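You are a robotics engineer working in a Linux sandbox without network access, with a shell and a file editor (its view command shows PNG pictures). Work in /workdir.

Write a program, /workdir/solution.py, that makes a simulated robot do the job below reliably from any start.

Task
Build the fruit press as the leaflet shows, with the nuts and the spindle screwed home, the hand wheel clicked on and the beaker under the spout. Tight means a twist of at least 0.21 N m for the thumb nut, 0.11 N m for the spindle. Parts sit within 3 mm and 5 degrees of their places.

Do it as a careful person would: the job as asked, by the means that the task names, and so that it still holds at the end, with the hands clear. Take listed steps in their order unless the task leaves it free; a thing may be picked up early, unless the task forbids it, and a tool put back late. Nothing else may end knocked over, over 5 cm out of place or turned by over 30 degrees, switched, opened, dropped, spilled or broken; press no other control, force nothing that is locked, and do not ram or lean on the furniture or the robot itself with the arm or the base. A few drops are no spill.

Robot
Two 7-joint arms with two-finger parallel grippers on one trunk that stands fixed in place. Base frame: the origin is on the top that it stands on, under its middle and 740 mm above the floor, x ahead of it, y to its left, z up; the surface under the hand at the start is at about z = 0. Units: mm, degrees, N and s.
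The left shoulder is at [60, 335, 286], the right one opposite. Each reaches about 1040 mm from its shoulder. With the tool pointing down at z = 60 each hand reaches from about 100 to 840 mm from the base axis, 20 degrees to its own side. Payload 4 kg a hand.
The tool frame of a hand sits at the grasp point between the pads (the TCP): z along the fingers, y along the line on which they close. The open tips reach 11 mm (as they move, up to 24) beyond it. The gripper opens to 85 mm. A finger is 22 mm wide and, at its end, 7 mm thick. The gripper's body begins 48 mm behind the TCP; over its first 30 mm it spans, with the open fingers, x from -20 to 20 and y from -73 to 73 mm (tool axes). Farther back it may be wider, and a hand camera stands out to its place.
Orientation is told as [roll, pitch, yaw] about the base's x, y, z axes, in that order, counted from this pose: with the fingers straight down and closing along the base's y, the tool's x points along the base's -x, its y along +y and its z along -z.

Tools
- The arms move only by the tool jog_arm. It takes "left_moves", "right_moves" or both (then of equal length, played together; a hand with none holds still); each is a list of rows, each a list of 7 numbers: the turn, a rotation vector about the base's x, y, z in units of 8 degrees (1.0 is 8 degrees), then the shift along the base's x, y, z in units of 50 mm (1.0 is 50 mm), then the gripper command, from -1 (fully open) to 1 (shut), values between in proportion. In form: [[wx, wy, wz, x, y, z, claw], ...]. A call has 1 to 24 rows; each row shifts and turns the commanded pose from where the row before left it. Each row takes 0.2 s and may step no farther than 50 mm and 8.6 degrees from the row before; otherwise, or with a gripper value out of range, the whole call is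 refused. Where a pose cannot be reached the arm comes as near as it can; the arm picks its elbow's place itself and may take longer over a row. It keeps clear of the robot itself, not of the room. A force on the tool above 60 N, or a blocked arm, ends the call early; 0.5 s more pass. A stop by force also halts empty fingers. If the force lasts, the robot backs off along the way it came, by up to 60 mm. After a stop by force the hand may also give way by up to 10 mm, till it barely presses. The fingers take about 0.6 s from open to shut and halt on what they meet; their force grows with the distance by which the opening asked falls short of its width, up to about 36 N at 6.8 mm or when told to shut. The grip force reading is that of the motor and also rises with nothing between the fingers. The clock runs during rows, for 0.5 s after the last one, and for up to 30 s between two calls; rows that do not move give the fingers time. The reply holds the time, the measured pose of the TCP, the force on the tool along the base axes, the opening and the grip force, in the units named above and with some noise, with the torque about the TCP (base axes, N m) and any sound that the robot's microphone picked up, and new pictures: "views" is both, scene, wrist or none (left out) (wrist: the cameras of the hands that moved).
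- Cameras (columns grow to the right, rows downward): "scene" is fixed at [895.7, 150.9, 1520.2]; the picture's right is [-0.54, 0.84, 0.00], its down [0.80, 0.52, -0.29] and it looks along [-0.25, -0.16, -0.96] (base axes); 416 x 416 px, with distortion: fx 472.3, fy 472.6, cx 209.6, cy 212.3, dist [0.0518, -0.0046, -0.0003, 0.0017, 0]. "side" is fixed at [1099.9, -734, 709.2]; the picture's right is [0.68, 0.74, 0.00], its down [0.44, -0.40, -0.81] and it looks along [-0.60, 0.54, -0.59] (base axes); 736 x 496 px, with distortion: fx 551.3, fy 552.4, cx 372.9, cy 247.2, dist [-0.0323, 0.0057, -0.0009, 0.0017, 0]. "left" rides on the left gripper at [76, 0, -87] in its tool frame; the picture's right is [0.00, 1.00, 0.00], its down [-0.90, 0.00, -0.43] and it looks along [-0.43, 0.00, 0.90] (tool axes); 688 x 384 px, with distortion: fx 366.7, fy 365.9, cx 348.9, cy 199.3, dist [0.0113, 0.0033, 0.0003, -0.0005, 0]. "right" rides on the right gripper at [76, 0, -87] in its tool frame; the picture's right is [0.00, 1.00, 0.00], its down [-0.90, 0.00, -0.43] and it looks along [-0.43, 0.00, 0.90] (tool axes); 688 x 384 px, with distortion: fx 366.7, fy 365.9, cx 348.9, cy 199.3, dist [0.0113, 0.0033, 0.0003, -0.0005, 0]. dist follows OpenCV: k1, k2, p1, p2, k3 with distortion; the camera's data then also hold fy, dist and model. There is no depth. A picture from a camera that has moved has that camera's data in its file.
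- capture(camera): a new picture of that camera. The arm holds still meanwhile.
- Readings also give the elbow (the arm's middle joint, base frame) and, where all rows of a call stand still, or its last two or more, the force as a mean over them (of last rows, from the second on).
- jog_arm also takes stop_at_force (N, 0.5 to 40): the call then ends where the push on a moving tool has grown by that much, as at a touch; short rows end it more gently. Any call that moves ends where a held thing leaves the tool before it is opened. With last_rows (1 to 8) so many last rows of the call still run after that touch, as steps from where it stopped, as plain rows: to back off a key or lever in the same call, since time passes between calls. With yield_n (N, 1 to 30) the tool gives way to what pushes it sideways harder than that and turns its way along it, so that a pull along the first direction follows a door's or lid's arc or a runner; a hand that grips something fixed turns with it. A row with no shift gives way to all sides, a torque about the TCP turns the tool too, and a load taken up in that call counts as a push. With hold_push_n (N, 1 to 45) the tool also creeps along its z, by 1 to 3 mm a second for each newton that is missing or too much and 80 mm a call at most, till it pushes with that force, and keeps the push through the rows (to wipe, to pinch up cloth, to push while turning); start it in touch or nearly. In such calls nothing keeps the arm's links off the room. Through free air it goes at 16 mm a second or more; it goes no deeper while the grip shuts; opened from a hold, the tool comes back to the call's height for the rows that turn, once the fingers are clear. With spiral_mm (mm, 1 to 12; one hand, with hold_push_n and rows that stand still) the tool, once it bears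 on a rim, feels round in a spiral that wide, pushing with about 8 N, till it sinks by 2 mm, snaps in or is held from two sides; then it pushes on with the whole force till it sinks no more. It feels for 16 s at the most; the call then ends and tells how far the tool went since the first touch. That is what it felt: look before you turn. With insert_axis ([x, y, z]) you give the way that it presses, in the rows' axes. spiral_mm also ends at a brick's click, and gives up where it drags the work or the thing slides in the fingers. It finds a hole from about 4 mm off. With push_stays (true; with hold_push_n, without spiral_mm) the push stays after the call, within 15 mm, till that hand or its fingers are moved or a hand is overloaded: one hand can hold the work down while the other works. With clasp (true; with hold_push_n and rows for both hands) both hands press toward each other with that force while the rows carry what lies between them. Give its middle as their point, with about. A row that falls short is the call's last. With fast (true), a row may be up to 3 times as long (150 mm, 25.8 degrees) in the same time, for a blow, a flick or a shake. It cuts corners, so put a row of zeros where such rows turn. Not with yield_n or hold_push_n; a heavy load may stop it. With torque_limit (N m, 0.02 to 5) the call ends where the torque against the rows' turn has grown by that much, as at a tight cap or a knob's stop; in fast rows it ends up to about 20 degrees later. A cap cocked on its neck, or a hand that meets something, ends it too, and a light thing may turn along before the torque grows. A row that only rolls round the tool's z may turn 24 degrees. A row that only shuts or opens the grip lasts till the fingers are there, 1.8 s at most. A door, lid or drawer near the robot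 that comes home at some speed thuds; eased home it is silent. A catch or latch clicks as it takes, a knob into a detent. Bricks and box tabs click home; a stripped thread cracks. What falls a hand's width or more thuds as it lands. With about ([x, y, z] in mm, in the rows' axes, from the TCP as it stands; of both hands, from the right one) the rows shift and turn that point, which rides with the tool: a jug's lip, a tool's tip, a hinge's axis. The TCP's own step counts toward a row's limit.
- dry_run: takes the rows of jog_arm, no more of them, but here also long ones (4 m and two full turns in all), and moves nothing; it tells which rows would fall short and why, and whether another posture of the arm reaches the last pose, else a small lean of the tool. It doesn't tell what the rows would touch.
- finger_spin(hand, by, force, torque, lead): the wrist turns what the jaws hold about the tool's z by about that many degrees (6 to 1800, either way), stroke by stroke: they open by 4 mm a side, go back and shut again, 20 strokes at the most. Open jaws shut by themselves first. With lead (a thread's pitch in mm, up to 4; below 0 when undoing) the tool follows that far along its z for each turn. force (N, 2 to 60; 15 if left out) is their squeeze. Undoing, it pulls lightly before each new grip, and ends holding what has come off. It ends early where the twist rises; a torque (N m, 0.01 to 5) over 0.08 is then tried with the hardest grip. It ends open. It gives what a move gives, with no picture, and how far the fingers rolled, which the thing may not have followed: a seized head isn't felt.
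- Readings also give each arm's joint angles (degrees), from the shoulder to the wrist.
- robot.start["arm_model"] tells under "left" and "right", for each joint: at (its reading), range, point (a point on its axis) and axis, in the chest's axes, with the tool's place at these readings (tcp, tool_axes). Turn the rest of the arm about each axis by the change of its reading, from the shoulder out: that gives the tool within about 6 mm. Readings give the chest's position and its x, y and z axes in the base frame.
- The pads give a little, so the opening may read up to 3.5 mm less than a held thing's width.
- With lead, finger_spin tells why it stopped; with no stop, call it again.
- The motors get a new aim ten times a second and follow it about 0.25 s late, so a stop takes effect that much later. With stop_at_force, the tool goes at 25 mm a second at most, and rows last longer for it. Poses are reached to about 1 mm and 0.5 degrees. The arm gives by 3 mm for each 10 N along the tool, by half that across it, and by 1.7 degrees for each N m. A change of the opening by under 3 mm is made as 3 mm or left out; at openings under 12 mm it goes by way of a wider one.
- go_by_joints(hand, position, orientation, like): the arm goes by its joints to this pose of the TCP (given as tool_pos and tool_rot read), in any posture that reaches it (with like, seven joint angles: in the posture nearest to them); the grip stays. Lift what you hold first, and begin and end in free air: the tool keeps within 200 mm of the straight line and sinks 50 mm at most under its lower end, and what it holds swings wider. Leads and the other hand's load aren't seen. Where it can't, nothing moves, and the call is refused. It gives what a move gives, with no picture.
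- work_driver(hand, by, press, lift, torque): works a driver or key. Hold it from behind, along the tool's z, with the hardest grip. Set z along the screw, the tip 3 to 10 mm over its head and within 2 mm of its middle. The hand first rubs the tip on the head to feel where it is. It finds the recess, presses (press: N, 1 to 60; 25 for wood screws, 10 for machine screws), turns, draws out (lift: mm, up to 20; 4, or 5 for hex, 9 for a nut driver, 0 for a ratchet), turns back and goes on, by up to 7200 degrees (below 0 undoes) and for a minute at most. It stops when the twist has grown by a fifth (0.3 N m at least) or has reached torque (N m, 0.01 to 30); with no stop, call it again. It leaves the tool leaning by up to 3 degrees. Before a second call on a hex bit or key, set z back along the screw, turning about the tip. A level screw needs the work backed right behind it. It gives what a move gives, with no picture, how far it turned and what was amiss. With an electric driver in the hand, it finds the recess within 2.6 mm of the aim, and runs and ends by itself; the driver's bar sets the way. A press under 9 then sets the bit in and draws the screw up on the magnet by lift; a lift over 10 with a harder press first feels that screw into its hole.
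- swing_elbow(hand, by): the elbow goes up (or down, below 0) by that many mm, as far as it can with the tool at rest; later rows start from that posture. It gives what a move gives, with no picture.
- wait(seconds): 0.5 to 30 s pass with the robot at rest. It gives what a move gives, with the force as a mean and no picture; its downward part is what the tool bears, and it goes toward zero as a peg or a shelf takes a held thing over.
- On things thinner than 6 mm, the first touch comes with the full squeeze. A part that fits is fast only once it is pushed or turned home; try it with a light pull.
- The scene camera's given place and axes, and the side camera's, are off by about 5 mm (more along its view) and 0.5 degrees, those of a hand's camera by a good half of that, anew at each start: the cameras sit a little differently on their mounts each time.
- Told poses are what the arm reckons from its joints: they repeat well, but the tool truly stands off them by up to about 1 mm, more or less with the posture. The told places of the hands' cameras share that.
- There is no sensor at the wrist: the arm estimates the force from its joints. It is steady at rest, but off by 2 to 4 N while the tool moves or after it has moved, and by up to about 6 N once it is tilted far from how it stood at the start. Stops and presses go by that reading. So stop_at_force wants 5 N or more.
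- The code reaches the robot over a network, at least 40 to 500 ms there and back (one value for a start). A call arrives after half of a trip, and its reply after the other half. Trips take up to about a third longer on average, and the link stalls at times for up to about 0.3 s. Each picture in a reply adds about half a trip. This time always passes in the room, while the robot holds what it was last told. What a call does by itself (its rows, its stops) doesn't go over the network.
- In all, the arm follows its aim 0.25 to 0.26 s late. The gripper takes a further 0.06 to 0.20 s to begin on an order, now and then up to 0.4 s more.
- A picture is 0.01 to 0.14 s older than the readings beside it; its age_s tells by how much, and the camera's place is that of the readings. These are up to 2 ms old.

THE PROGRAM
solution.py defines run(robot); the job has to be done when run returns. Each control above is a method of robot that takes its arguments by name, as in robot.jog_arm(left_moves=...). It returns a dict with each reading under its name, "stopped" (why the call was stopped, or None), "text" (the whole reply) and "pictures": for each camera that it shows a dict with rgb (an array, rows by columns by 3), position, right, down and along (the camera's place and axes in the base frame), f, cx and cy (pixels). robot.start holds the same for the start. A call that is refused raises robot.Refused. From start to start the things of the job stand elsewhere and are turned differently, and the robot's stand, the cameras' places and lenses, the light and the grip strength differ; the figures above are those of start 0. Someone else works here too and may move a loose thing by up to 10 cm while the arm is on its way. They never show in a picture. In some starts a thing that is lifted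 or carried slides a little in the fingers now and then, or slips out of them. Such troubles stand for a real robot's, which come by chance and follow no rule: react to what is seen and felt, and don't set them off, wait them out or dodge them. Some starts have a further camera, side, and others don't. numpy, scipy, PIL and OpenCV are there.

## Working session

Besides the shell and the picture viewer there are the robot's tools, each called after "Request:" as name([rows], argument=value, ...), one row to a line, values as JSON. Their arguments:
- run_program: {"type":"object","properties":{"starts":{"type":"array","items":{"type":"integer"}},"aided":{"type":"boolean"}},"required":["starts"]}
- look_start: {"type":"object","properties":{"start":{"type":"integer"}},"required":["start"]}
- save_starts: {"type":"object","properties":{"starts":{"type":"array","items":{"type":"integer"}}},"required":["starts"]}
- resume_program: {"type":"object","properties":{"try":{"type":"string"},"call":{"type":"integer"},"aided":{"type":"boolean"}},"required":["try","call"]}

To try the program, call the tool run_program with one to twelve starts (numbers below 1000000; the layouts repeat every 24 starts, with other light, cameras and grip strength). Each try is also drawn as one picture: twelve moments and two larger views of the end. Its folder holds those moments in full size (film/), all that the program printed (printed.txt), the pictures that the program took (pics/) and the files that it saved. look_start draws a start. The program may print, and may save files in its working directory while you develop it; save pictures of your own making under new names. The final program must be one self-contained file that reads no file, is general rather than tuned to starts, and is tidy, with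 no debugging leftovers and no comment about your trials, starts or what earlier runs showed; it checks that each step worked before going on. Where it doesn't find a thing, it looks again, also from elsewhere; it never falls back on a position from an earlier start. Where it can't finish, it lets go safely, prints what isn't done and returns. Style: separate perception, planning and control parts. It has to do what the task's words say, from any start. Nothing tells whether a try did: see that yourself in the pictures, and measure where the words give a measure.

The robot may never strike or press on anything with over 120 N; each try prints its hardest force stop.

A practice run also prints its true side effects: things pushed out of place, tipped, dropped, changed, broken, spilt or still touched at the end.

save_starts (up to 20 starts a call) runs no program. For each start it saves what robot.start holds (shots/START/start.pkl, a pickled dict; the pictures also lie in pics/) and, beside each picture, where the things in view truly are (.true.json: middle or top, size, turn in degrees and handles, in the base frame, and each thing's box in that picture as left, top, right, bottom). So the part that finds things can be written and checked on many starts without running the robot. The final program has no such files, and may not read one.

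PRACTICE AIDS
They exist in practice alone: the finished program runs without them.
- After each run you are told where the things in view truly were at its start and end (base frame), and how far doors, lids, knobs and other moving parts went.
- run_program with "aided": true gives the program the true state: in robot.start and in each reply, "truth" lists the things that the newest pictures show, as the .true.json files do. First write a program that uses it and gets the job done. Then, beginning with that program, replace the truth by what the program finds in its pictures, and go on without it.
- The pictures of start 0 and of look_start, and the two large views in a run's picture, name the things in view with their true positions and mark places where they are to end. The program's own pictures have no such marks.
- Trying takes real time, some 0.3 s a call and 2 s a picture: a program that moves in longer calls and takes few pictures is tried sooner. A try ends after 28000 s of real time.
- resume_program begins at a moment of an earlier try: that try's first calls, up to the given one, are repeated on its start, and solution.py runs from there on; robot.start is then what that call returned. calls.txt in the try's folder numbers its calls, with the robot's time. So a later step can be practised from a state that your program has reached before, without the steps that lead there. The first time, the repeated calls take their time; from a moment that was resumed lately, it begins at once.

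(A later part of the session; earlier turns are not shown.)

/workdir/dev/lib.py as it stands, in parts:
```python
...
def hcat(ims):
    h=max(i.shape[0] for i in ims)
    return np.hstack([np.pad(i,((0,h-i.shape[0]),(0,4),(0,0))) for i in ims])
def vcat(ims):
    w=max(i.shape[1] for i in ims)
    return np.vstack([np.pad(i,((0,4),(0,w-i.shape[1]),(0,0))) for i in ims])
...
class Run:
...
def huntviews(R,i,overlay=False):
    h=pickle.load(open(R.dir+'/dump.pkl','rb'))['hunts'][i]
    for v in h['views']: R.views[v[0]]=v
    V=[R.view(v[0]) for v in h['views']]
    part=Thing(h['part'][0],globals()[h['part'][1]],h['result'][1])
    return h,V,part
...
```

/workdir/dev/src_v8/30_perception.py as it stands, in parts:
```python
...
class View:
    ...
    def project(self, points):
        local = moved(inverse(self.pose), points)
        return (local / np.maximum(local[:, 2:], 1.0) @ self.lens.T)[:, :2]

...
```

```bash
cd /workdir/runs/025_start158/pics; python3 -c "
from PIL import Image
ims=[Image.open(f'{n}_left.png') for n in (369,371,373,375)]
W=Image.new('RGB',(1376,768))
for i,m in enumerate(ims): W.paste(m,((i%2)*688,(i//2)*384))
W.save('/tmp/m158.png')"; cd /workdir/dev; cat src/30_perception* | sed -n '/^class Clues/,/^def calibrate/p'
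```

```text
class Clues:
    """How much each pixel of a view, at half its size, looks like a stray part and unlike what should be there."""

    def __init__(self, view, palette, known):
        self.view = view
        self.colours = cv2.GaussianBlur(view.rgb, (0, 0), 0.7)[::2, ::2]
        size = self.colours.shape[:2]
        depth, _, material = view.cast(known, 2 * np.indices(size).reshape(2, -1).T[:, ::-1])
        self.depth, material = depth.reshape(size), material.reshape(size)
        self.table = self._table_top(material == "table")
        material[(material == "table") & ~self.table] = "floor"
        tints, self.odds = tint_of(self.colours), np.zeros(size)
        for name in set(material.ravel()):
            here = material == name
            self.odds[here] = np.log(palette[tints[here]] / palette_of(self.colours[here])[tints[here]])
        self.odds = np.clip(self.odds / 1.5, -1.2, 1)

    def _table_top(self, free):
        """The table is the one large, light and convex thing."""
        light = self.colours[..., 2]
        top = cv2.erode((free & (light > 0.55 * np.percentile(light[free], 85))).astype(np.uint8), np.ones((5, 5)))
        _, labels, stats, _ = cv2.connectedComponentsWithStats(top)
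        large = (top > 0) & (stats[labels, cv2.CC_STAT_AREA] > 0.1 * top.sum())
        outline = np.argwhere(large | ~free & (self.depth > 200))[:, ::-1]
        return cv2.dilate(cv2.fillConvexPoly(0 * top, cv2.convexHull(outline), 1), np.ones((5, 5))) > 0

    def at(self, points, layer):
        """A layer's values where the view shows some points, and whether it does show them."""
        local = moved(inverse(self.view.pose), points)
        pixels = (local / np.maximum(local[..., 2:], 1.0) @ self.view.lens[1::-1].T / 2 + 0.5).astype(int)
        index = np.ravel_multi_index(np.moveaxis(pixels, -1, 0), layer.shape, mode="clip")
        shown = ((pixels > 0) & (pixels < layer.shape)).all(-1)
        shown &= norm(local, axis=-1) < self.depth.ravel()[index] + 4
        return layer.ravel()[index] * shown, shown


def scattered(merits, places, crowd):
    """The indices of some places, best first, with at most a crowd of them from any one patch of the table."""
    patches, order = Counter(), []
    for index in np.argsort(-merits)[:20000]:
        patch = tuple(places[index, :2] // 70)
        patches[patch] += 1
        if patches[patch] <= crowd:
            order.append(index)
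    return order


class Volume:
    """The space round a place in which a stray part is sought."""

    CELL, SIZE = 4.0, (150, 150, 72)

    def __init__(self, clues, known, place):
        self.clues = clues
        self.origin = np.r_[place[:2] - self.CELL * np.array(self.SIZE[:2]) / 2, -8]
        self.cells = self.origin + self.CELL * np.indices(self.SIZE).reshape(3, -1).T
        feet = self.cells[::self.SIZE[2]] * [1, 1, 0]
        votes = sum(2 * on_top.astype(int) - shown for on_top, shown in (clue.at(feet, clue.table) for clue in clues))
        self.room = self.cells[:, 2] + 100 * np.repeat(votes < 0, self.SIZE[2])
        for thing in known:
            corners = thing.corners
            near = ((self.cells > corners.min(0) - 12) & (self.cells < corners.max(0) + 12)).all(1)
            self.room[near] = np.minimum(self.room[near], thing.distance(self.cells[near]))
        self.likeness = np.mean([clue.at(self.cells, clue.odds)[0] for clue in clues], axis=0)

    def index(self, points):
        cells = ((points - self.origin) / self.CELL).round().astype(int)
        return np.ravel_multi_index(np.moveaxis(cells, -1, 0), self.SIZE, mode="clip")

    def unrest(self, points):
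        """How badly each set of points sinks into what is known, or floats above it."""
        room = self.room[self.index(points)]
        return 0.3 * np.maximum(-room - 1.5, 0).mean(-1) + 0.02 * np.maximum(room.min(-1) - 3, 0)

    def merit(self, points, normals):
        """How well each set of surface points covers the pixels that look like the part."""
        merit = -self.unrest(points)
        for clue in self.clues:
            facing = np.einsum("nki,ni->nk", normals, unit(clue.view.pose[:3, 3] - points[:, 0]))
            merit += 4 * (np.maximum(facing, 0) * clue.at(points, clue.odds)[0]).mean(1) / len(self.clues)
        return merit

    def poses(self, shape, count, rest=None):
        """The likeliest poses of a shape, lying anyhow or in one way on the table, each with its merit."""
        chance = np.random.default_rng(0)
        skin = chance.choice(shape.skin, 150)
        normals, skin = shape.normals(skin), skin - shape.middle
        free = rest is None
        tries, kept, rounds = (100000, 300, 250) if free else (10000, 40, 80)

        def turned(rotations, vectors):
            return vectors @ rotations.as_matrix().transpose(0, 2, 1)

        def merit(rotations, places):
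            return self.merit(turned(rotations, skin) + places[:, None], turned(rotations, normals))

        def spins(angles):
            return Rotation.from_rotvec(angles * [0, 0, 1])

        weights = np.maximum(self.likeness - 0.1, 1e-3) ** 2 * (self.room > 0) * (self.room < 40)
        rotations = (Rotation.random(tries, chance) if free else
                     spins(chance.uniform(0, 2 * np.pi, (tries, 1))) * Rotation.from_matrix(rest[:3, :3]))
        places = (chance.choice(self.cells, tries, p=weights / weights.sum())
                  - rotations.apply(chance.choice(skin, tries)))
        if not free:
            places[:, 2] = moved(rest, shape.middle)[2]
        points = turned(rotations, skin[:30]) + places[:, None]
        best = scattered(self.likeness[self.index(points)].mean(1) - self.unrest(points), places, kept // 4)[:kept]
        rotations, places = rotations[best], places[best]
        merits, levers = merit(rotations, places), (shape.size.sum() - shape.size) / 2.5
        for stride in np.geomspace(6, 0.7, rounds):
            twists, shifts = chance.normal(size=(2, *places.shape)) * stride
            if free:
                trial = rotations * Rotation.from_rotvec(twists / levers), places + shifts / 2
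            else:
                trial = spins(twists / shape.radius) * rotations, places + shifts * [0.5, 0.5, 0]
            gained = merit(*trial)
            better = gained > merits
            merits[better], places[better] = gained[better], trial[1][better]
            rotations = Rotation.from_quat(np.where(better[:, None], trial[0].as_quat(), rotations.as_quat()))
        poses = []
        for index in scattered(merits, places, kept // 8):
            pose = shift(*places[index]) @ turn(*rotations[index].as_rotvec(degrees=True)) @ shift(*-shape.middle)
            if len(poses) < count and all(shape.unlike(pose, other) > 3.5 for _, other in poses):
                poses.append((merits[index], pose))
        return poses


def free_fit(views, part, known, reach):
    """Fits a part in all its freedoms, within a few times `reach` of where it is thought to be."""
    sways = np.minimum(np.degrees(2.5 * reach / (part.shape.size.sum() - part.shape.size)), 3 * reach)
    sways[2] *= bool(KINDS[part.name].period)
    return fit(views, [part], known, part.pose @ shift(*part.shape.middle), (reach, reach, reach, *sways))


def hunt(views, part, colours, known, place, guesses):
    """The likeliest pose of a part that may lie anyhow round a place, with a merit that is positive if it is there."""
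    shape, palette = part.shape, palette_of(colours)
    volume = Volume([Clues(view, palette, known) for view in views], known, place)
    chance_support, need = (0.25, 12) if shape.material == "steel" else (0.36, min(0.6 * shape.radius, 35))

    def rated(found, pose, doubt):
        pose = found.motion @ pose
        skin = moved(pose, shape.skin)
        taken = any(np.mean(other.distance(skin) < 2) > 0.4 for other in known if other.shape is shape)
        return (found.support * (not taken) - volume.unrest(skin) - chance_support) * found.extent - doubt * need, pose

    def fitted(pose, reach):
        return rated(free_fit(views, part.at(pose), known, reach), pose, 1)

    def slid(pose):
        spread = 2, 2, 0, 0, 0, bool(KINDS[part.name].period)
        return rated(fit(views, [part.at(pose)], known, centre_frame(part.at(pose)), spread), pose, 0.5)

    poses = volume.poses(shape, 10)
    for tilt in KINDS[part.name].tilts:
        poses += volume.poses(shape, 3, shape.lying(tilt))
    top = max(merit for merit, _ in poses)
    starts = [pose for merit, pose in poses if merit >= min(0.3 * top, top)] + guesses
    _, pose = max((fitted(pose, 3) for pose in starts), key=lambda pair: pair[0])
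    middle = shift(*moved(pose, shape.middle))
    starts = [shape.flipped(pose, axis) for axis in range(3)]
    angles = range(0, 360, 45) if shape.radius < 40 else [0]
    starts += [middle @ turn(z=angle) @ inverse(middle) @ pose for angle in angles]
    upright = [shift(*middle[:2, 3]) @ turn(z=heading(pose))] * (0 in KINDS[part.name].tilts)
    upright += [guess for guess in guesses if not part.at(guess).fallen]
    return max([fitted(pose, 2) for pose in starts] + [slid(pose) for pose in upright], key=lambda pair: pair[0])


def calibrate(views, thing, others):Traceback (most recent call last):
  File "<string>", line 3, in <module>
    ims=[Image.open(f'{n}_left.png') for n in (369,371,373,375)]
         ~~~~~~~~~~^^^^^^^^^^^^^^^^^
    fp = builtins.open(filename, "rb")
FileNotFoundError: [Errno 2] No such file or directory: '369_left.png'
```

View /tmp/m158.png

```text
The path /tmp/m158.png does not exist. Please provide a valid path.
```

```bash
cd /workdir/runs/025_start158/pics; ls | grep png | awk -F_ '$1>=355 && $1<=400' | tr '\n' ' '; cat /workdir/dev/t85.py; grep -n "\"spindle\": \|spindle" /workdir/dev/src/20_kit* | head -20
```

```text
356_left.png 363_left.png 377_left.png 379_left.png 381_left.png 387_left.png from lib import *
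import lib
for name,ids in ((sys.argv[1],map(int,sys.argv[2:])),):
  R=Run(name)
  for i in ids:
    h,V,part=huntviews(R,i); K=[Thing(n,globals()[sh],p) for n,sh,p in h['known']]
    p0=Thing(h['part'][0],globals()[h['part'][1]],h['part'][2]); t=time.time()
    m,P=lib.hunt(V,p0,h['colours'].astype(np.float32),K,h['place'],h['guesses'])
    m0,P0=h['result']
    print(name,i,p0.name,'old',round(m0),p0.at(P0).middle.round(),round(p0.at(P0).tilt),'new',round(m),p0.at(P).middle.round(),round(p0.at(P).tilt),round(time.time()-t),flush=True)
193:    "spindle": Kind(SPINDLE, 0, grasps((0, 0, 56), (0,), 28, 8, 12), [shaft(44, 68, 28), shaft(70, 82, 10)], (83, 90)),
216:           "block": [Seat("spindle", shift(z=4.3), 43, 55)]}
226:    Seat("spindle", shift(z=BEAM_TOP - 43), 43, 75, pitch=1.5, thread=9, torque=0.4),
```

```bash
cd /workdir/dev; cat lib.py | head -80; cat src/20_kit* | sed -n 60,240p
```

```text
import glob,json,pickle,sys,time,re,os
import builtins
for _f in sorted(glob.glob('/workdir/dev/src/[0-9]*.py')): exec(compile(open(_f).read(),_f,'exec'))
def debug(*a): print(*a)
np.set_printoptions(suppress=True,precision=2,linewidth=170)
def picture(f):
    f=f[:-4] if f.endswith('.png') else f
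    p=json.load(open(f+'.json')); p['rgb']=cv2.imread(f+'.png')[...,::-1].copy(); return p
def load(f,mount=np.eye(4),opening=85):
    v=View(picture(f),mount)
    if 'left' in f or 'right' in f: v.hand=Thing('hand',hand_shape(opening),v.told@inverse(CAMERA_IN_TOOL))
    return v
def truth(folder):
    T={}
    for f in glob.glob(folder+'/000_*.true.json'):
        d=json.load(open(f)); d=d if isinstance(d,list) else d.get('things',d)
        for t in d: T[(t['name'],tuple(t['centre']))]=t
    return list(T.values())
def wire(v,things,scale=2,box=None):
    """picture with the outlines that ray casting predicts"""
    h,w=v.rgb.shape[:2]; x0,y0,x1,y1=box or (0,0,w,h)
    U,V=np.meshgrid(np.arange(x0*scale,x1*scale),np.arange(y0*scale,y1*scale))
    px=np.c_[(U.ravel()+.5)/scale-.5,(V.ravel()+.5)/scale-.5]
    out=[v.cast(things,px[i:i+100000]) for i in range(0,len(px),100000)]
    d,n,m=(np.concatenate(x) for x in zip(*out)); d=d.reshape(U.shape); n=n.reshape(*U.shape,3); m=m.reshape(U.shape)
    e=np.zeros(U.shape,bool)
    e[:,1:]|=(m[:,1:]!=m[:,:-1])|((n[:,1:]*n[:,:-1]).sum(2)<.88)|(np.abs(d[:,1:]-d[:,:-1])>5)
    e[1:]|=(m[1:]!=m[:-1])|((n[1:]*n[:-1]).sum(2)<.88)|(np.abs(d[1:]-d[:-1])>5)
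    im=cv2.resize(v.rgb[y0:y1,x0:x1,::-1],None,fx=scale,fy=scale,interpolation=cv2.INTER_CUBIC).clip(0,255).astype(np.uint8)
    im[e&((U+V)%4<2)]=(0,255,0)
    return im
def hcat(ims):
    h=max(i.shape[0] for i in ims)
    return np.hstack([np.pad(i,((0,h-i.shape[0]),(0,4),(0,0))) for i in ims])
def vcat(ims):
    w=max(i.shape[1] for i in ims)
    return np.vstack([np.pad(i,((0,4),(0,w-i.shape[1]),(0,0))) for i in ims])
M21=nudge([-0.06,3.4,3.26,0.09,-0.25,0.11])
P21=shift(504,252.07)@turn(z=9.5)
def truth_things(items):
    out=[]
    for t in items:
        n,(x,y,z),a=t['name'],t['centre'],t.get('yaw',0) or 0
        if n=='fruit press base': out.append(Thing('base',BASE,shift(x,y)@turn(z=a-90)@shift(-28.5)))
        elif n=='stave': out.append(Thing('stave',STAVE,shift(x,y,z-51)@turn(z=a+90)))
        elif n=='cross beam': out.append(Thing('beam',BEAM,shift(x,y,z-10)@turn(z=a+90)))
        elif n=='black hoop': out.append(Thing(n,BLACK_HOOP,shift(x,y,z-8)@turn(z=a-90)))
        elif n=='brass hoop': out.append(Thing(n,BRASS_HOOP,shift(x,y,z-8)@turn(z=a-90)))
        elif n=='plunger': out.append(Thing(n,PLUNGER,shift(x,y,z-51)))
        elif n=='thumb nut': out.append(Thing('nut',NUT,shift(x,y,z-12)))
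        elif n=='juice beaker': out.append(Thing('beaker',BEAKER,shift(x,y,z-24)))
    st=[t for t in out if t.name=='stave']
    if len(st)==8:
        c=np.mean([t.pose[:3,3] for t in st],0); out.append(Thing('rack',RACK,shift(c[0],c[1])@turn(z=heading(st[0].pose))))
    return out
def dots(o,scale=2,box=None,im=None):
    v=o.view; h,w=v.rgb.shape[:2]
    if im is None: im=cv2.resize(v.rgb[...,::-1],None,fx=scale,fy=scale,interpolation=cv2.INTER_CUBIC).clip(0,255).astype(np.uint8)
    if len(o.points):
        off,tr=o.matches(np.zeros(len(o.points)),.8)
        for p,t in zip(o.pixels,tr/o.weights.clip(1e-6)):
            cv2.circle(im,tuple(int(round(x)) for x in (p+.5)*scale-.5),1,(0,255,0) if t>.4 else (255,0,255),-1)
    if box=='auto' and len(o.points):
        a=np.maximum(o.pixels.min(0)-15,0)*scale; b=(o.pixels.max(0)+15)*scale; im=im[int(a[1]):int(b[1]),int(a[0]):int(b[0])]
    return im
def pstr(T): return '(%.2f %.2f %.2f | %.2f %.2f %.2f)'%(*T[:3,3],*Rotation.from_matrix(T[:3,:3]).as_euler('xyz',degrees=True))
from scipy.spatial import cKDTree
def dimfit(make,p0,views,poses,others=None,sig=(1,1,1,.2,.2,.3),psig=3,rounds=4,first=(4,4,1,0,0,3),show=True):
    """fits the dimensions p0 (dict) of make(p) with a loose pose per view"""
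    names=list(p0); p=np.array([p0[k] for k in names],float); start=p.copy()
    mk=lambda p: make(type('P',(),dict(zip(names,p))))
    lines=lambda sh:[np.vstack(x) for x in zip(*(s.lines() for s in sh.solids))]
    poses=[P.copy() for P in poses]; others=others or [[]]*len(views); sig=np.array(sig,float)
    sh=mk(p)
    if first is not None:
        for i,v in enumerate(views): poses[i]=fit([v],[Thing('x',sh,poses[i])],others[i],poses[i]@shift(*sh.middle),first).motion@poses[i]
    pri=np.zeros((len(views),6))
    for rd in range(rounds):
        sh=mk(p); S,E=lines(sh); L=norm(E-S,axis=1); cnt=np.where(L>8.6,np.round(L/2.5),1).astype(int)
        line=np.repeat(np.arange(len(S)),cnt); share=np.concatenate([(np.arange(n)+.5)/n for n in cnt])[:,None]
BASE = base_shape()
STAVE = stave_shape()
BLACK_HOOP = hoop_shape("black", 56.9, 61.3, 15.2)
BRASS_HOOP = hoop_shape("brass", 54.1, 58.2, 15.9)
PLUNGER = Shape(knob("wood", 41.8, 0, 14.6, 2, sides=36), prism("wood", disc(13), 14.6, 94.5),
                knob("steel", 13.7, 94.5, 102, 1.2))
BEAM = Shape(prism("red", oblong(-15.8, 15.8, -116.7, 116.7), 0.3, 19.7,
                   [bore(disc(8.5), 0.3, 19.7)] + [bore(disc(4.55, 0, y, 16), 0.3, 19.7) for y in (-102, 102)]))
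NUT = Shape(prism("brass", disc(8.5), 0, 13.6), knob("brass", 14.55, 13.6, 24, 1.6))
SPINDLE = Shape(prism("steel", disc(7.3), 0.5, 43), knob("steel", 13.85, 43, 69.2, 1.2),
                knob("steel", 5, 69.2, 83.3, 1.5, sides=16))
WHEEL = wheel_shape()
BEAKER = Shape(Solid("brass", (disc(20.5), 0), (disc(23.7), 47.3),
                     holes=[Solid(None, (disc(19), 3), (disc(21.9), 47.3))]))
RACK = Shape(prism("pale", oblong(-45, 45, -105, 105), 0, 19,
                   [bore(oblong(x - 6, x + 6, -105, 105), 6, 19) for x in (-28, 28)]))
BLOCK = Shape(prism("pale", oblong(-30, 30, -30, 30), 0, 47.3, [bore(disc(8.5), 4.3, 47.3)]))
LEAFLET = Shape(Solid("paper", (oblong(-4, 0, -211, 211), 4.5), (oblong(-153.5, -149.5, -211, 211), 263)),
                prism("paper", oblong(-193, -4, -211, 211), 0, 4))
SHOULDERS = {"left": (60, 335), "right": (60, -335)}
ROBOT = Shape(prism("robot", disc(55), 0, 45), prism("robot", disc(48), 45, 150),
              prism("robot", disc(28, -5), 150, 900),
              *(prism("robot", disc(58, *place), 0, 350) for place in SHOULDERS.values()))


def tip_reach(opening):
    """How far the finger tips reach beyond the tool's frame."""
    return 24.5 - 13.5 * (opening / 85) ** 2


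@lru_cache(maxsize=None)
def hand_shape(opening):
    """The gripper with its camera and wrist, in the tool's frame."""
    half, tip = opening / 2, tip_reach(opening)
    solids = [
        prism("hand", oblong(-20, 20, -42, 42), -100, -48),
        prism("hand", disc(38, sides=12), -150, -100),
        prism("hand", oblong(-55, -20, -17, 17), -120, -80),
        prism("hand", oblong(-45, 88, -50, 50), -215, -150),
        prism("hand", disc(48, sides=12), -350, -215),
        prism("camera", oblong(30, 96, -45, 45), -150, -79),
    ]
    for side in (-1, 1):
        def across(x, inner, outer):
            return oblong(-x, x, *sorted([side * inner, side * outer]))
        knuckle = max(62.0, half + 31)
        solids += [
            Solid("hand", (across(11, half, half + 13), tip - 38), (across(11, half, half + 7), tip)),
            Solid("hand", (across(20, 12, knuckle), -66), (across(20, half + 2, half + 33), tip - 46),
                  (across(14, half + 6, half + 15), tip - 32)),
            Solid("hand", (across(20, 12, 42), -82), (across(20, 12, knuckle), -66)),
        ]
    return Shape(*solids)


FINGERS_DOWN = np.diag([1.0, -1.0, -1.0, 1.0])
CAMERA_IN_TOOL = shift(76, 0, -86) @ turn(y=-25.5) @ turn(z=90)


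@dataclass(frozen=True, eq=False)
class Grasp:
    tool: np.ndarray        # the tool's pose in the part's frame
    point: tuple            # where the pads press, in the part's frame
    width: float
    spare: float            # how much wider the fingers stand before and after
    cost: float
    play: tuple             # how far the part may lie off, in the six freedoms of the tool
    back: np.ndarray        # the way by which the hand comes and goes, in the part's frame


def grasps(point, bearings, width, bite, spare, leans=(0,), cost=0.0, play=(1.5, 0.4, 2.5, 0.3, 0.6, 0.0), back=UP):
    """Grasps from above with the tips reaching `bite` past a point, leaning about the closing line."""
    return [Grasp(shift(*point) @ turn(z=angle) @ turn(y=lean) @ FINGERS_DOWN @ shift(z=bite - tip_reach(width)),
                  point, width, spare, cost + abs(lean) / 15, play, unit(back))
            for angle, lean in product(bearings, leans)]


def both_ways(*leans):
    return (0, *leans, *(-lean for lean in leans))


@dataclass(frozen=True)
class Handle:
    """A straight stretch of a part by which it can be pinched however it lies."""
    start: tuple
    end: tuple
    width: float
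    across: tuple = None    # the line on which the fingers close; None if the stretch is round


def shaft(bottom, top, width):
    return Handle((0, 0, bottom), (0, 0, top), width)


@dataclass(frozen=True, eq=False)
class Kind:
    shape: Shape
    period: float           # the turn after which it looks the same; 0 if it is round
    grasps: list = ()       # by which it is brought to its place
    handles: list = ()
    tilts: tuple = (0,)     # the turns about its y under which it lies still on the table
    topples: tuple = ()     # further tilts at which it may be let go, each with the one that it falls to
    look: float = 70.0      # how far back from the grasp the hand looks at it
    reversible: bool = False    # whether it is the same upside down


def hoop_kind(shape, wall, thickness):
    lug = wall + thickness / 2
    rim = [turn(z=angle)[:3, 0] for angle in (45, 90, 135, 225, 270, 315)]
    return Kind(shape, 180, grasps((-lug - 14.7, 0, 10), (0,), 12, 6, 14, (-6, -12), play=(2, 0.4, 3, 0.5, 4, 0.6)),
                [Handle((side * (lug + 4), 0, 7.6), (side * (lug + 20), 0, 7.6), 12, (0, 1, 0)) for side in (-1, 1)]
                + [Handle(out * wall + UP, out * wall + 14 * UP, thickness, out) for out in rim],
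                look=130, reversible=True)


STAVE_PLAY = 4, 0.4, 2.5, 0.4, 4, 0.6
KINDS = {
    "base": Kind(BASE, 360),
    "rack": Kind(RACK, 360),
    "block": Kind(BLOCK, 90),
    "stave": Kind(STAVE, 360, grasps((-3, 0, 92), (90, -90), 10, 10, 10, both_ways(6, 12, 16), 0, STAVE_PLAY)
                  + grasps((-3.5, 0, 91), (0, 180), 32, 9, 7, both_ways(10, 20, 30, 38), 1, STAVE_PLAY),
                  [Handle((-2, 0, 18), (-4, 0, 99), 32, (0, 1, 0)), Handle((-3.1, 0, 80), (-3.1, 0, 99), 10, (1, 0, 0)),
                   Handle((-1.6, 0, 36), (-1.6, 0, 76), 13, (1, 0, 0))], (94, -90), look=65),
    "black hoop": hoop_kind(BLACK_HOOP, 59.1, 4.4),
    "brass hoop": hoop_kind(BRASS_HOOP, 56.2, 4.1),
    "plunger": Kind(PLUNGER, 0, grasps((0, 0, 88), (0,), 26, 10, 12, both_ways(10, 20, 30)),
                    [shaft(25, 100, 26)], (0, 108)),
    "beam": Kind(BEAM, 180, grasps((0, 0, 12), (90,), 32, 6, 14, both_ways(8, 16, 24), play=(3, 0.4, 2.5, 0.3, 2, 0.5)),
                 [Handle((0, -70, 10), (0, 70, 10), 32, (1, 0, 0))]
                 + [Handle((x, -70, 10), (x, 70, 10), 19.5, (0, 0, 1)) for x in (-11, 11)],
                 topples=((45, 0), (-45, 0)), look=150, reversible=True),
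    "nut": Kind(NUT, 0, grasps((0, 0, 18), (0,), 29.5, 12, 12), [shaft(14, 23, 29.5)], (0, 66, 90, 180)),
    "spindle": Kind(SPINDLE, 0, grasps((0, 0, 56), (0,), 28, 8, 12), [shaft(44, 68, 28), shaft(70, 82, 10)], (83, 90)),
    "wheel": Kind(WHEEL, 60, grasps((0, 0, 22), (0,), 57.5, 13, 14, play=(1.5, 0.4, 2.5, 0.3, 0.6, 2)),
                  [shaft(19, 27.5, 57.5), shaft(0.5, 18, 24)], (0, 48, 180), ((78, 48),)),
    "beaker": Kind(BEAKER, 0, grasps((4, 0, 37), (0,), 45, 10, 12, (13, 17, 21, 25), back=(0.7, 0, 1)),
                   [shaft(12, 42, 44)], (0, 86, 180)),
}


@dataclass(frozen=True, eq=False)
class Seat:
    name: str               # of the part that belongs there
    pose: np.ndarray        # in the frame of its host
    entry: float            # how far above the seat the part first meets its host
    hover: float            # and how far above it the part is checked before it goes down
    period: float = 0.0     # the turn after which it takes the part as well, if that is not the part's own
    aside: float = 0.0      # from how far along the host's x it is slid in
    pitch: float = 0.0      # of its thread
    thread: float = 0.0     # the length that is screwed in
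    torque: float = 0.0     # asked for at the end, in N m
    clicks: bool = False


HOLDERS = {"rack": [Seat("stave", shift(x, y, 6), 13, 32, 180) for x in (-28, 28) for y in (-78, -26, 26, 78)],
           "block": [Seat("spindle", shift(z=4.3), 43, 55)]}
STEPS = [
    *(Seat("stave", turn(z=45 * k) @ shift(SLOT_RADIUS, 0, PLATE_TOP - TENON), TENON, 114)
      for k in (6, 2, 0, 4, 1, 7, 3, 5)),
    Seat("black hoop", shift(z=110), 70, 100),
    Seat("brass hoop", shift(z=154), 26, 55),
    Seat("plunger", shift(z=PLATE_TOP), 90, 115),
    Seat("beam", shift(z=ROD_TOP), 31, 65),
    *(Seat("nut", shift(0, y, BEAM_TOP), 11, 45, pitch=1.25, thread=7.5, torque=0.7)
      for y in (-ROD_OFFSET, ROD_OFFSET)),
    Seat("spindle", shift(z=BEAM_TOP - 43), 43, 75, pitch=1.5, thread=9, torque=0.4),
    Seat("wheel", shift(z=BEAM_TOP + 26) @ turn(z=30), 15, 60, clicks=True),
    Seat("beaker", shift(107, 0, TONGUE_TOP), 0, 25, aside=24),
]
```

```bash
cd /workdir/dev; cat > t86.py <<'E'
from lib import *
import lib
R=Run('025_start158')
for i in (4,):
    h,V,part=huntviews(R,i)
    ims=[]
    for v in V:
        px=v.project(np.array([[495,480,30.]]))[0] if hasattr(v,'project') else None
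        im=v.rgb[...,::-1].clip(0,255).astype(np.uint8)
        ims.append(cv2.resize(im[60:330,200:500],None,fx=2,fy=2))
    cv2.imwrite('/tmp/m158.png',vcat([hcat(ims[:2]),hcat(ims[2:])]))
E
OMP_NUM_THREADS=1 python3 t86.py
```

```text
(no output)
```

View /tmp/m158.png

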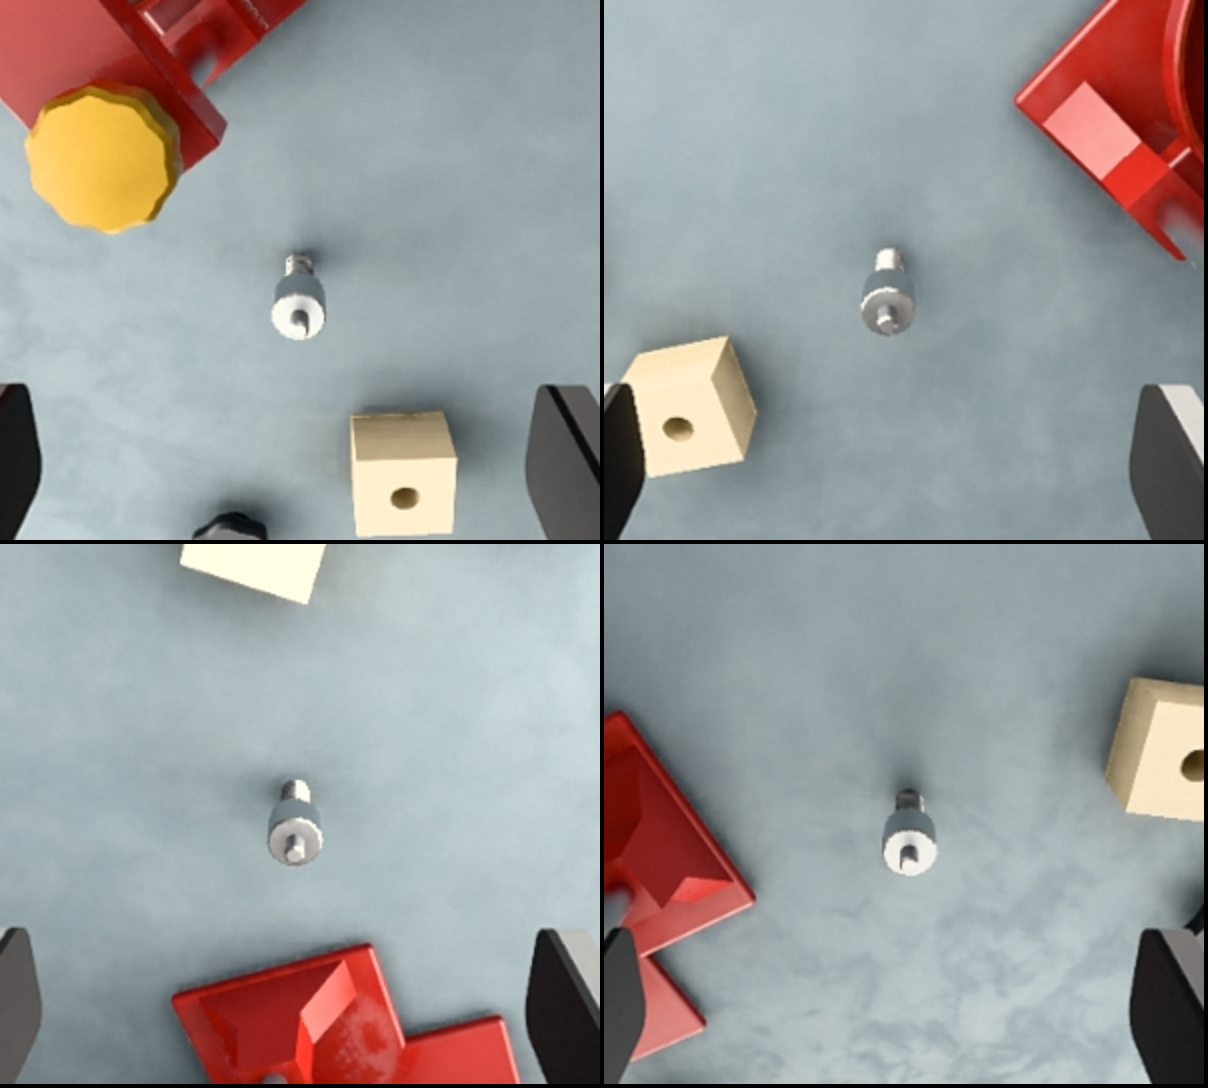

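```bash
cd /workdir/dev; grep -n "tilts" src/*; cat src/30_perception* | sed -n '/^class Scene/,$p'
```

```text
src/20_kit.py:160:    tilts: tuple = (0,)     # the turns about its y under which it lies still on the table
src/20_kit.py:161:    topples: tuple = ()     # further tilts at which it may be let go, each with the one that it falls to
src/30_perception.py:565:    for tilt in KINDS[part.name].tilts:
src/30_perception.py:574:    upright = [shift(*middle[:2, 3]) @ turn(z=heading(pose))] * (0 in KINDS[part.name].tilts)
src/30_perception.py:761:        if 0 in kind.tilts and abs(part.pose[2, 3]) < 3.5 and np.radians(part.tilt) * part.shape.radius < 3:
src/40_planning.py:333:    usual = [[kind.shape.lying(tilt) @ turn(z=spin) for tilt in tilts]
src/40_planning.py:334:             for tilts in [*zip(kind.tilts, kind.tilts), *kind.topples] for spin in (spins if tilts[0] else [0])]
class Scene:
    """What is known of the things on the table."""

    ON_TABLE = "base", "rack", "beam", "black hoop", "brass hoop", "plunger", "block", "beaker", "wheel", "nut", "nut"

    def __init__(self):
        self.things = [Thing(name, KINDS[name].shape, np.eye(4), lost=True) for name in self.ON_TABLE]
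        self.things += [Thing(seat.name, KINDS[seat.name].shape, seat.pose, self.named(host), seat.hover)
                        for host, seats in HOLDERS.items() for seat in seats]
        self.base = self.named("base")
        self.fixtures = []
        self.colours = defaultdict(list)    # in which each kind of part has lately been seen
        self.ground = []                    # points at which things have stood, and so of the table
        self.misses = Counter()             # of each thing by a close look, since the last transfer that went well

    def named(self, name):
        return next(thing for thing in self.things if thing.name == name)

    def lost_standing(self):
        """The lost things that can stand on the table by themselves."""
        return [thing for thing in self.things if thing.lost and thing.name in self.ON_TABLE]

    def known(self, *without):
        return [thing for thing in self.things + self.fixtures
                if not thing.lost and not (thing.host and thing.host.lost) and thing not in without]

    def group(self, thing):
        """A thing and all that stands in it."""
        return [thing] + [rider for rider in self.things if rider.host is thing]

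    def parts(self, *without):
        return [thing for thing in self.known(*self.fixtures, *without) if KINDS[thing.name].grasps]

    def open_steps(self):
        done = [thing.built for thing in self.things]
        return [seat for seat in STEPS if seat not in done]

    def holder_seats(self, part):
        return [(self.named(name), seat) for name, seats in HOLDERS.items() for seat in seats if seat.name == part.name]

    def touches_press(self, part):
        return any(thing.distance(part.skin).min() < 6 for thing in self.group(self.base) if thing is not part)

    def missing(self):
        """A lost thing that has not been looked for yet, or one without which the next step cannot be done."""
        name = self.open_steps()[0].name
        spares = [thing for thing in self.things if thing.name == name and not thing.built]
        needed = [self.base] + ([] if set(spares) & set(self.known()) else [part.host or part for part in spares])
        return next((thing for thing in self.things if thing.lost and not thing.sought),
                    next((thing for thing in needed if thing.lost), None))

    def lose(self, thing):
        thing.host, thing.lift, thing.built, thing.lost, thing.sought = None, 30.0, None, True, False

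    def shove(self, thing, motion):
        for member in self.group(thing):
            member.pose = motion @ member.pose

    def period(self, thing):
        return 360 if 12 < thing.tilt < 168 else KINDS[thing.name].period

    def strictness(self, thing):
        """Of a thing that keeps being missed at close range and then found again, less has to show."""
        return np.clip(1.2 - 0.2 * self.misses[thing], 0.6, 1.0)

    def note_colours(self, view, things):
        for part in {thing.name: thing for thing in things if KINDS[thing.name].grasps}.values():
            colours = colours_of(view, part, self.known(part))
            if len(colours) > 10:
                self.colours[part.name] = self.colours[part.name][-7:] + [colours]

    def track(self, view, thing, sway, most_spin=9.0):
        """Places a thing on the table anew if the view shows it about where it was. Returns whether it does."""
        group = self.group(thing)
        found = slide_fit(view, group, self.known(*group), sway, self.period(thing), most_spin)
        need = {"steel": 0.25, "enamel": 0.33}.get(thing.shape.material, 0.42)      # shiny things show less edge
        if found.support < need * self.strictness(thing) or found.extent < 15:
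            return False
        self.shove(thing, found.motion)
        self.note_colours(view, [thing])
        return True

    def refine(self, view, part, frame, spread, need, guesses=()):
        """Places one part anew, near its pose or, less likely, near some others. Returns whether the view shows it."""
        starts = [part.pose, *guesses]
        fits = [fit([view], [part.at(start)], self.known(part), frame, spread) for start in starts]
        best = np.argmax([(found.support - (0.3 if index else 0.2)) * found.extent for index, found in enumerate(fits)])
        if fits[best].support < need * self.strictness(part):
            return False
        part.pose = fits[best].motion @ starts[best]
        self.note_colours(view, [part])
        return True

    def face(self, views, thing):
        """Gives a thing that looks much the same from both ends a half turn, if the views speak for it."""
        group = self.group(thing)
        half_turn = thing.pose @ turn(z=180) @ inverse(thing.pose)
        both = [[slide_fit(view, carried(start, group), self.known(*group), 4, 360) for view in views]
                for start in (np.eye(4), half_turn)]
        ahead, behind = (sum(found.weight for found in fits) for fits in both)
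        if behind > ahead:
            self.shove(thing, max(both[1], key=lambda found: found.weight).motion @ half_turn)

    def find(self, views, thing):
        """Looks all over the table for a lost thing that stands on it."""
        x, y = self.base.middle[:2]
        area = (150, 900, -700, 700) if self.base.lost else (x - 540, x + 540, y - 540, y + 540)
        upright = inverse(thing.pose)
        merit, motion = search(views, carried(upright, self.group(thing)), self.known(), area, KINDS[thing.name].period)
        debug("find", thing.name, round(merit, 2), None if motion is None else motion[:2, 3].round())
        if merit > 0.5:
            self.shove(thing, motion @ upright)
            thing.lost = False
            if self.period(thing) == 360:
                self.face(views, thing)
            self.ground += list(thing.corners[:, :2])
            for view in views * (thing is not self.base):
                self.note_colours(view, self.group(thing))

    def find_leaflet(self, views):
        """Looks for the leaflet, which stands somewhere behind the press."""
        x, y, _ = moved(self.base.pose, [-190, -200, 0])
        leaflet = Thing("leaflet", LEAFLET, turn(z=heading(self.base.pose) - 35))
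        merit, motion = search(views, [leaflet], [self.base], (x - 350, x + 350, y - 350, y + 350), 70)
        debug("find leaflet", round(merit, 2), None if motion is None else (inverse(self.base.pose) @ motion)[:2, 3].round())
        if merit > 0.45:
            self.fixtures = carried(motion, [leaflet])

    def track_large(self, views, things):
        """Places some large things anew by all views together, where these show enough of them."""
        for thing in things:
            found = fit(views, [thing], self.known(thing), centre_frame(thing), (8, 8, 0, 0, 0, 1))
            if found.support > 0.45 and found.extent > (600 if thing is self.base else 100):
                self.shove(thing, found.motion)

    def hunt(self, views, part, place):
        """Looks round a place for a lost thing; a part that has been seen before may lie anyhow."""
        if not self.colours[part.name]:
            self.find(views, part)
            return
        steps = [seat for seat in self.open_steps() if seat.name == part.name == self.open_steps()[0].name]
        seats = [(self.base, seat) for seat in steps] + self.holder_seats(part)
        guesses = [part.pose] + [host.pose @ seat.pose for host, seat in seats]
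        guesses = [pose for pose in guesses if norm(pose[:2, 3] - place[:2]) < 120]
        merit, pose = hunt(views, part, np.vstack(self.colours[part.name]), self.known(), place, guesses)
        debug("hunt", part.name, round(merit), part.at(pose).middle.round(), round(part.at(pose).tilt))
        if merit < 0:
            return
        kind = KINDS[part.name]
        part.pose, part.lost = part.shape.flipped(pose, 0) if kind.reversible and pose[2, 2] < 0 else pose, False
        if 0 in kind.tilts and abs(part.pose[2, 3]) < 3.5 and np.radians(part.tilt) * part.shape.radius < 3:
            part.pose = centre_frame(part) @ shift(z=-part.middle[2])
        for seat in steps:
            home = self.base.pose @ seat.pose
            home = shift(z=np.clip(part.pose[2, 3] - home[2, 3], 0, seat.thread)) @ home
            if part.shape.unlike(part.pose, home) < 2.5:
                part.pose, part.host, part.lift = home, self.base, seat.hover
                part.built = None if seat.thread or seat.clicks else seat

    def check(self, views, *but):
        """Takes all things for lost that the views should show where they were, and do not. Returns them."""
        gone = []
        for thing in self.known(*self.fixtures, *but):
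            group = self.group(thing)
            showing = [view for view in views if Outline(view, group, self.known(*group), 1).weights.sum() > 15
                       and view.shows(thing.corners).all()]
            showing.sort(key=lambda view: norm(view.pose[:3, 3] - thing.middle))
            if showing and not thing.host and not any(self.track(view, thing, 4) for view in showing):
                self.lose(thing)
                gone.append(thing)
        return gone

    def check_staves(self, views, *but):
        """Takes the staves for lost that no longer stand in their slots, unless a hoop holds them. Returns them."""
        staves = [thing for thing in self.known(*but) if thing.name == "stave" and thing.host]
        fits = {} if self.named("black hoop").built else {
            stave: free_fit(views, stave, self.known(stave), 1) for stave in staves}
        fits = {stave: found for stave, found in fits.items() if found.extent > 80}
        need = np.clip(0.55 * np.median([found.support for found in fits.values()] or [0]), 0.28, 0.45)
        gone = [stave for stave, found in fits.items()
                if found.support < need or STAVE.unlike(found.motion @ stave.pose, stave.pose) > 5]
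        for stave in gone:
            self.lose(stave)
        return gone
```

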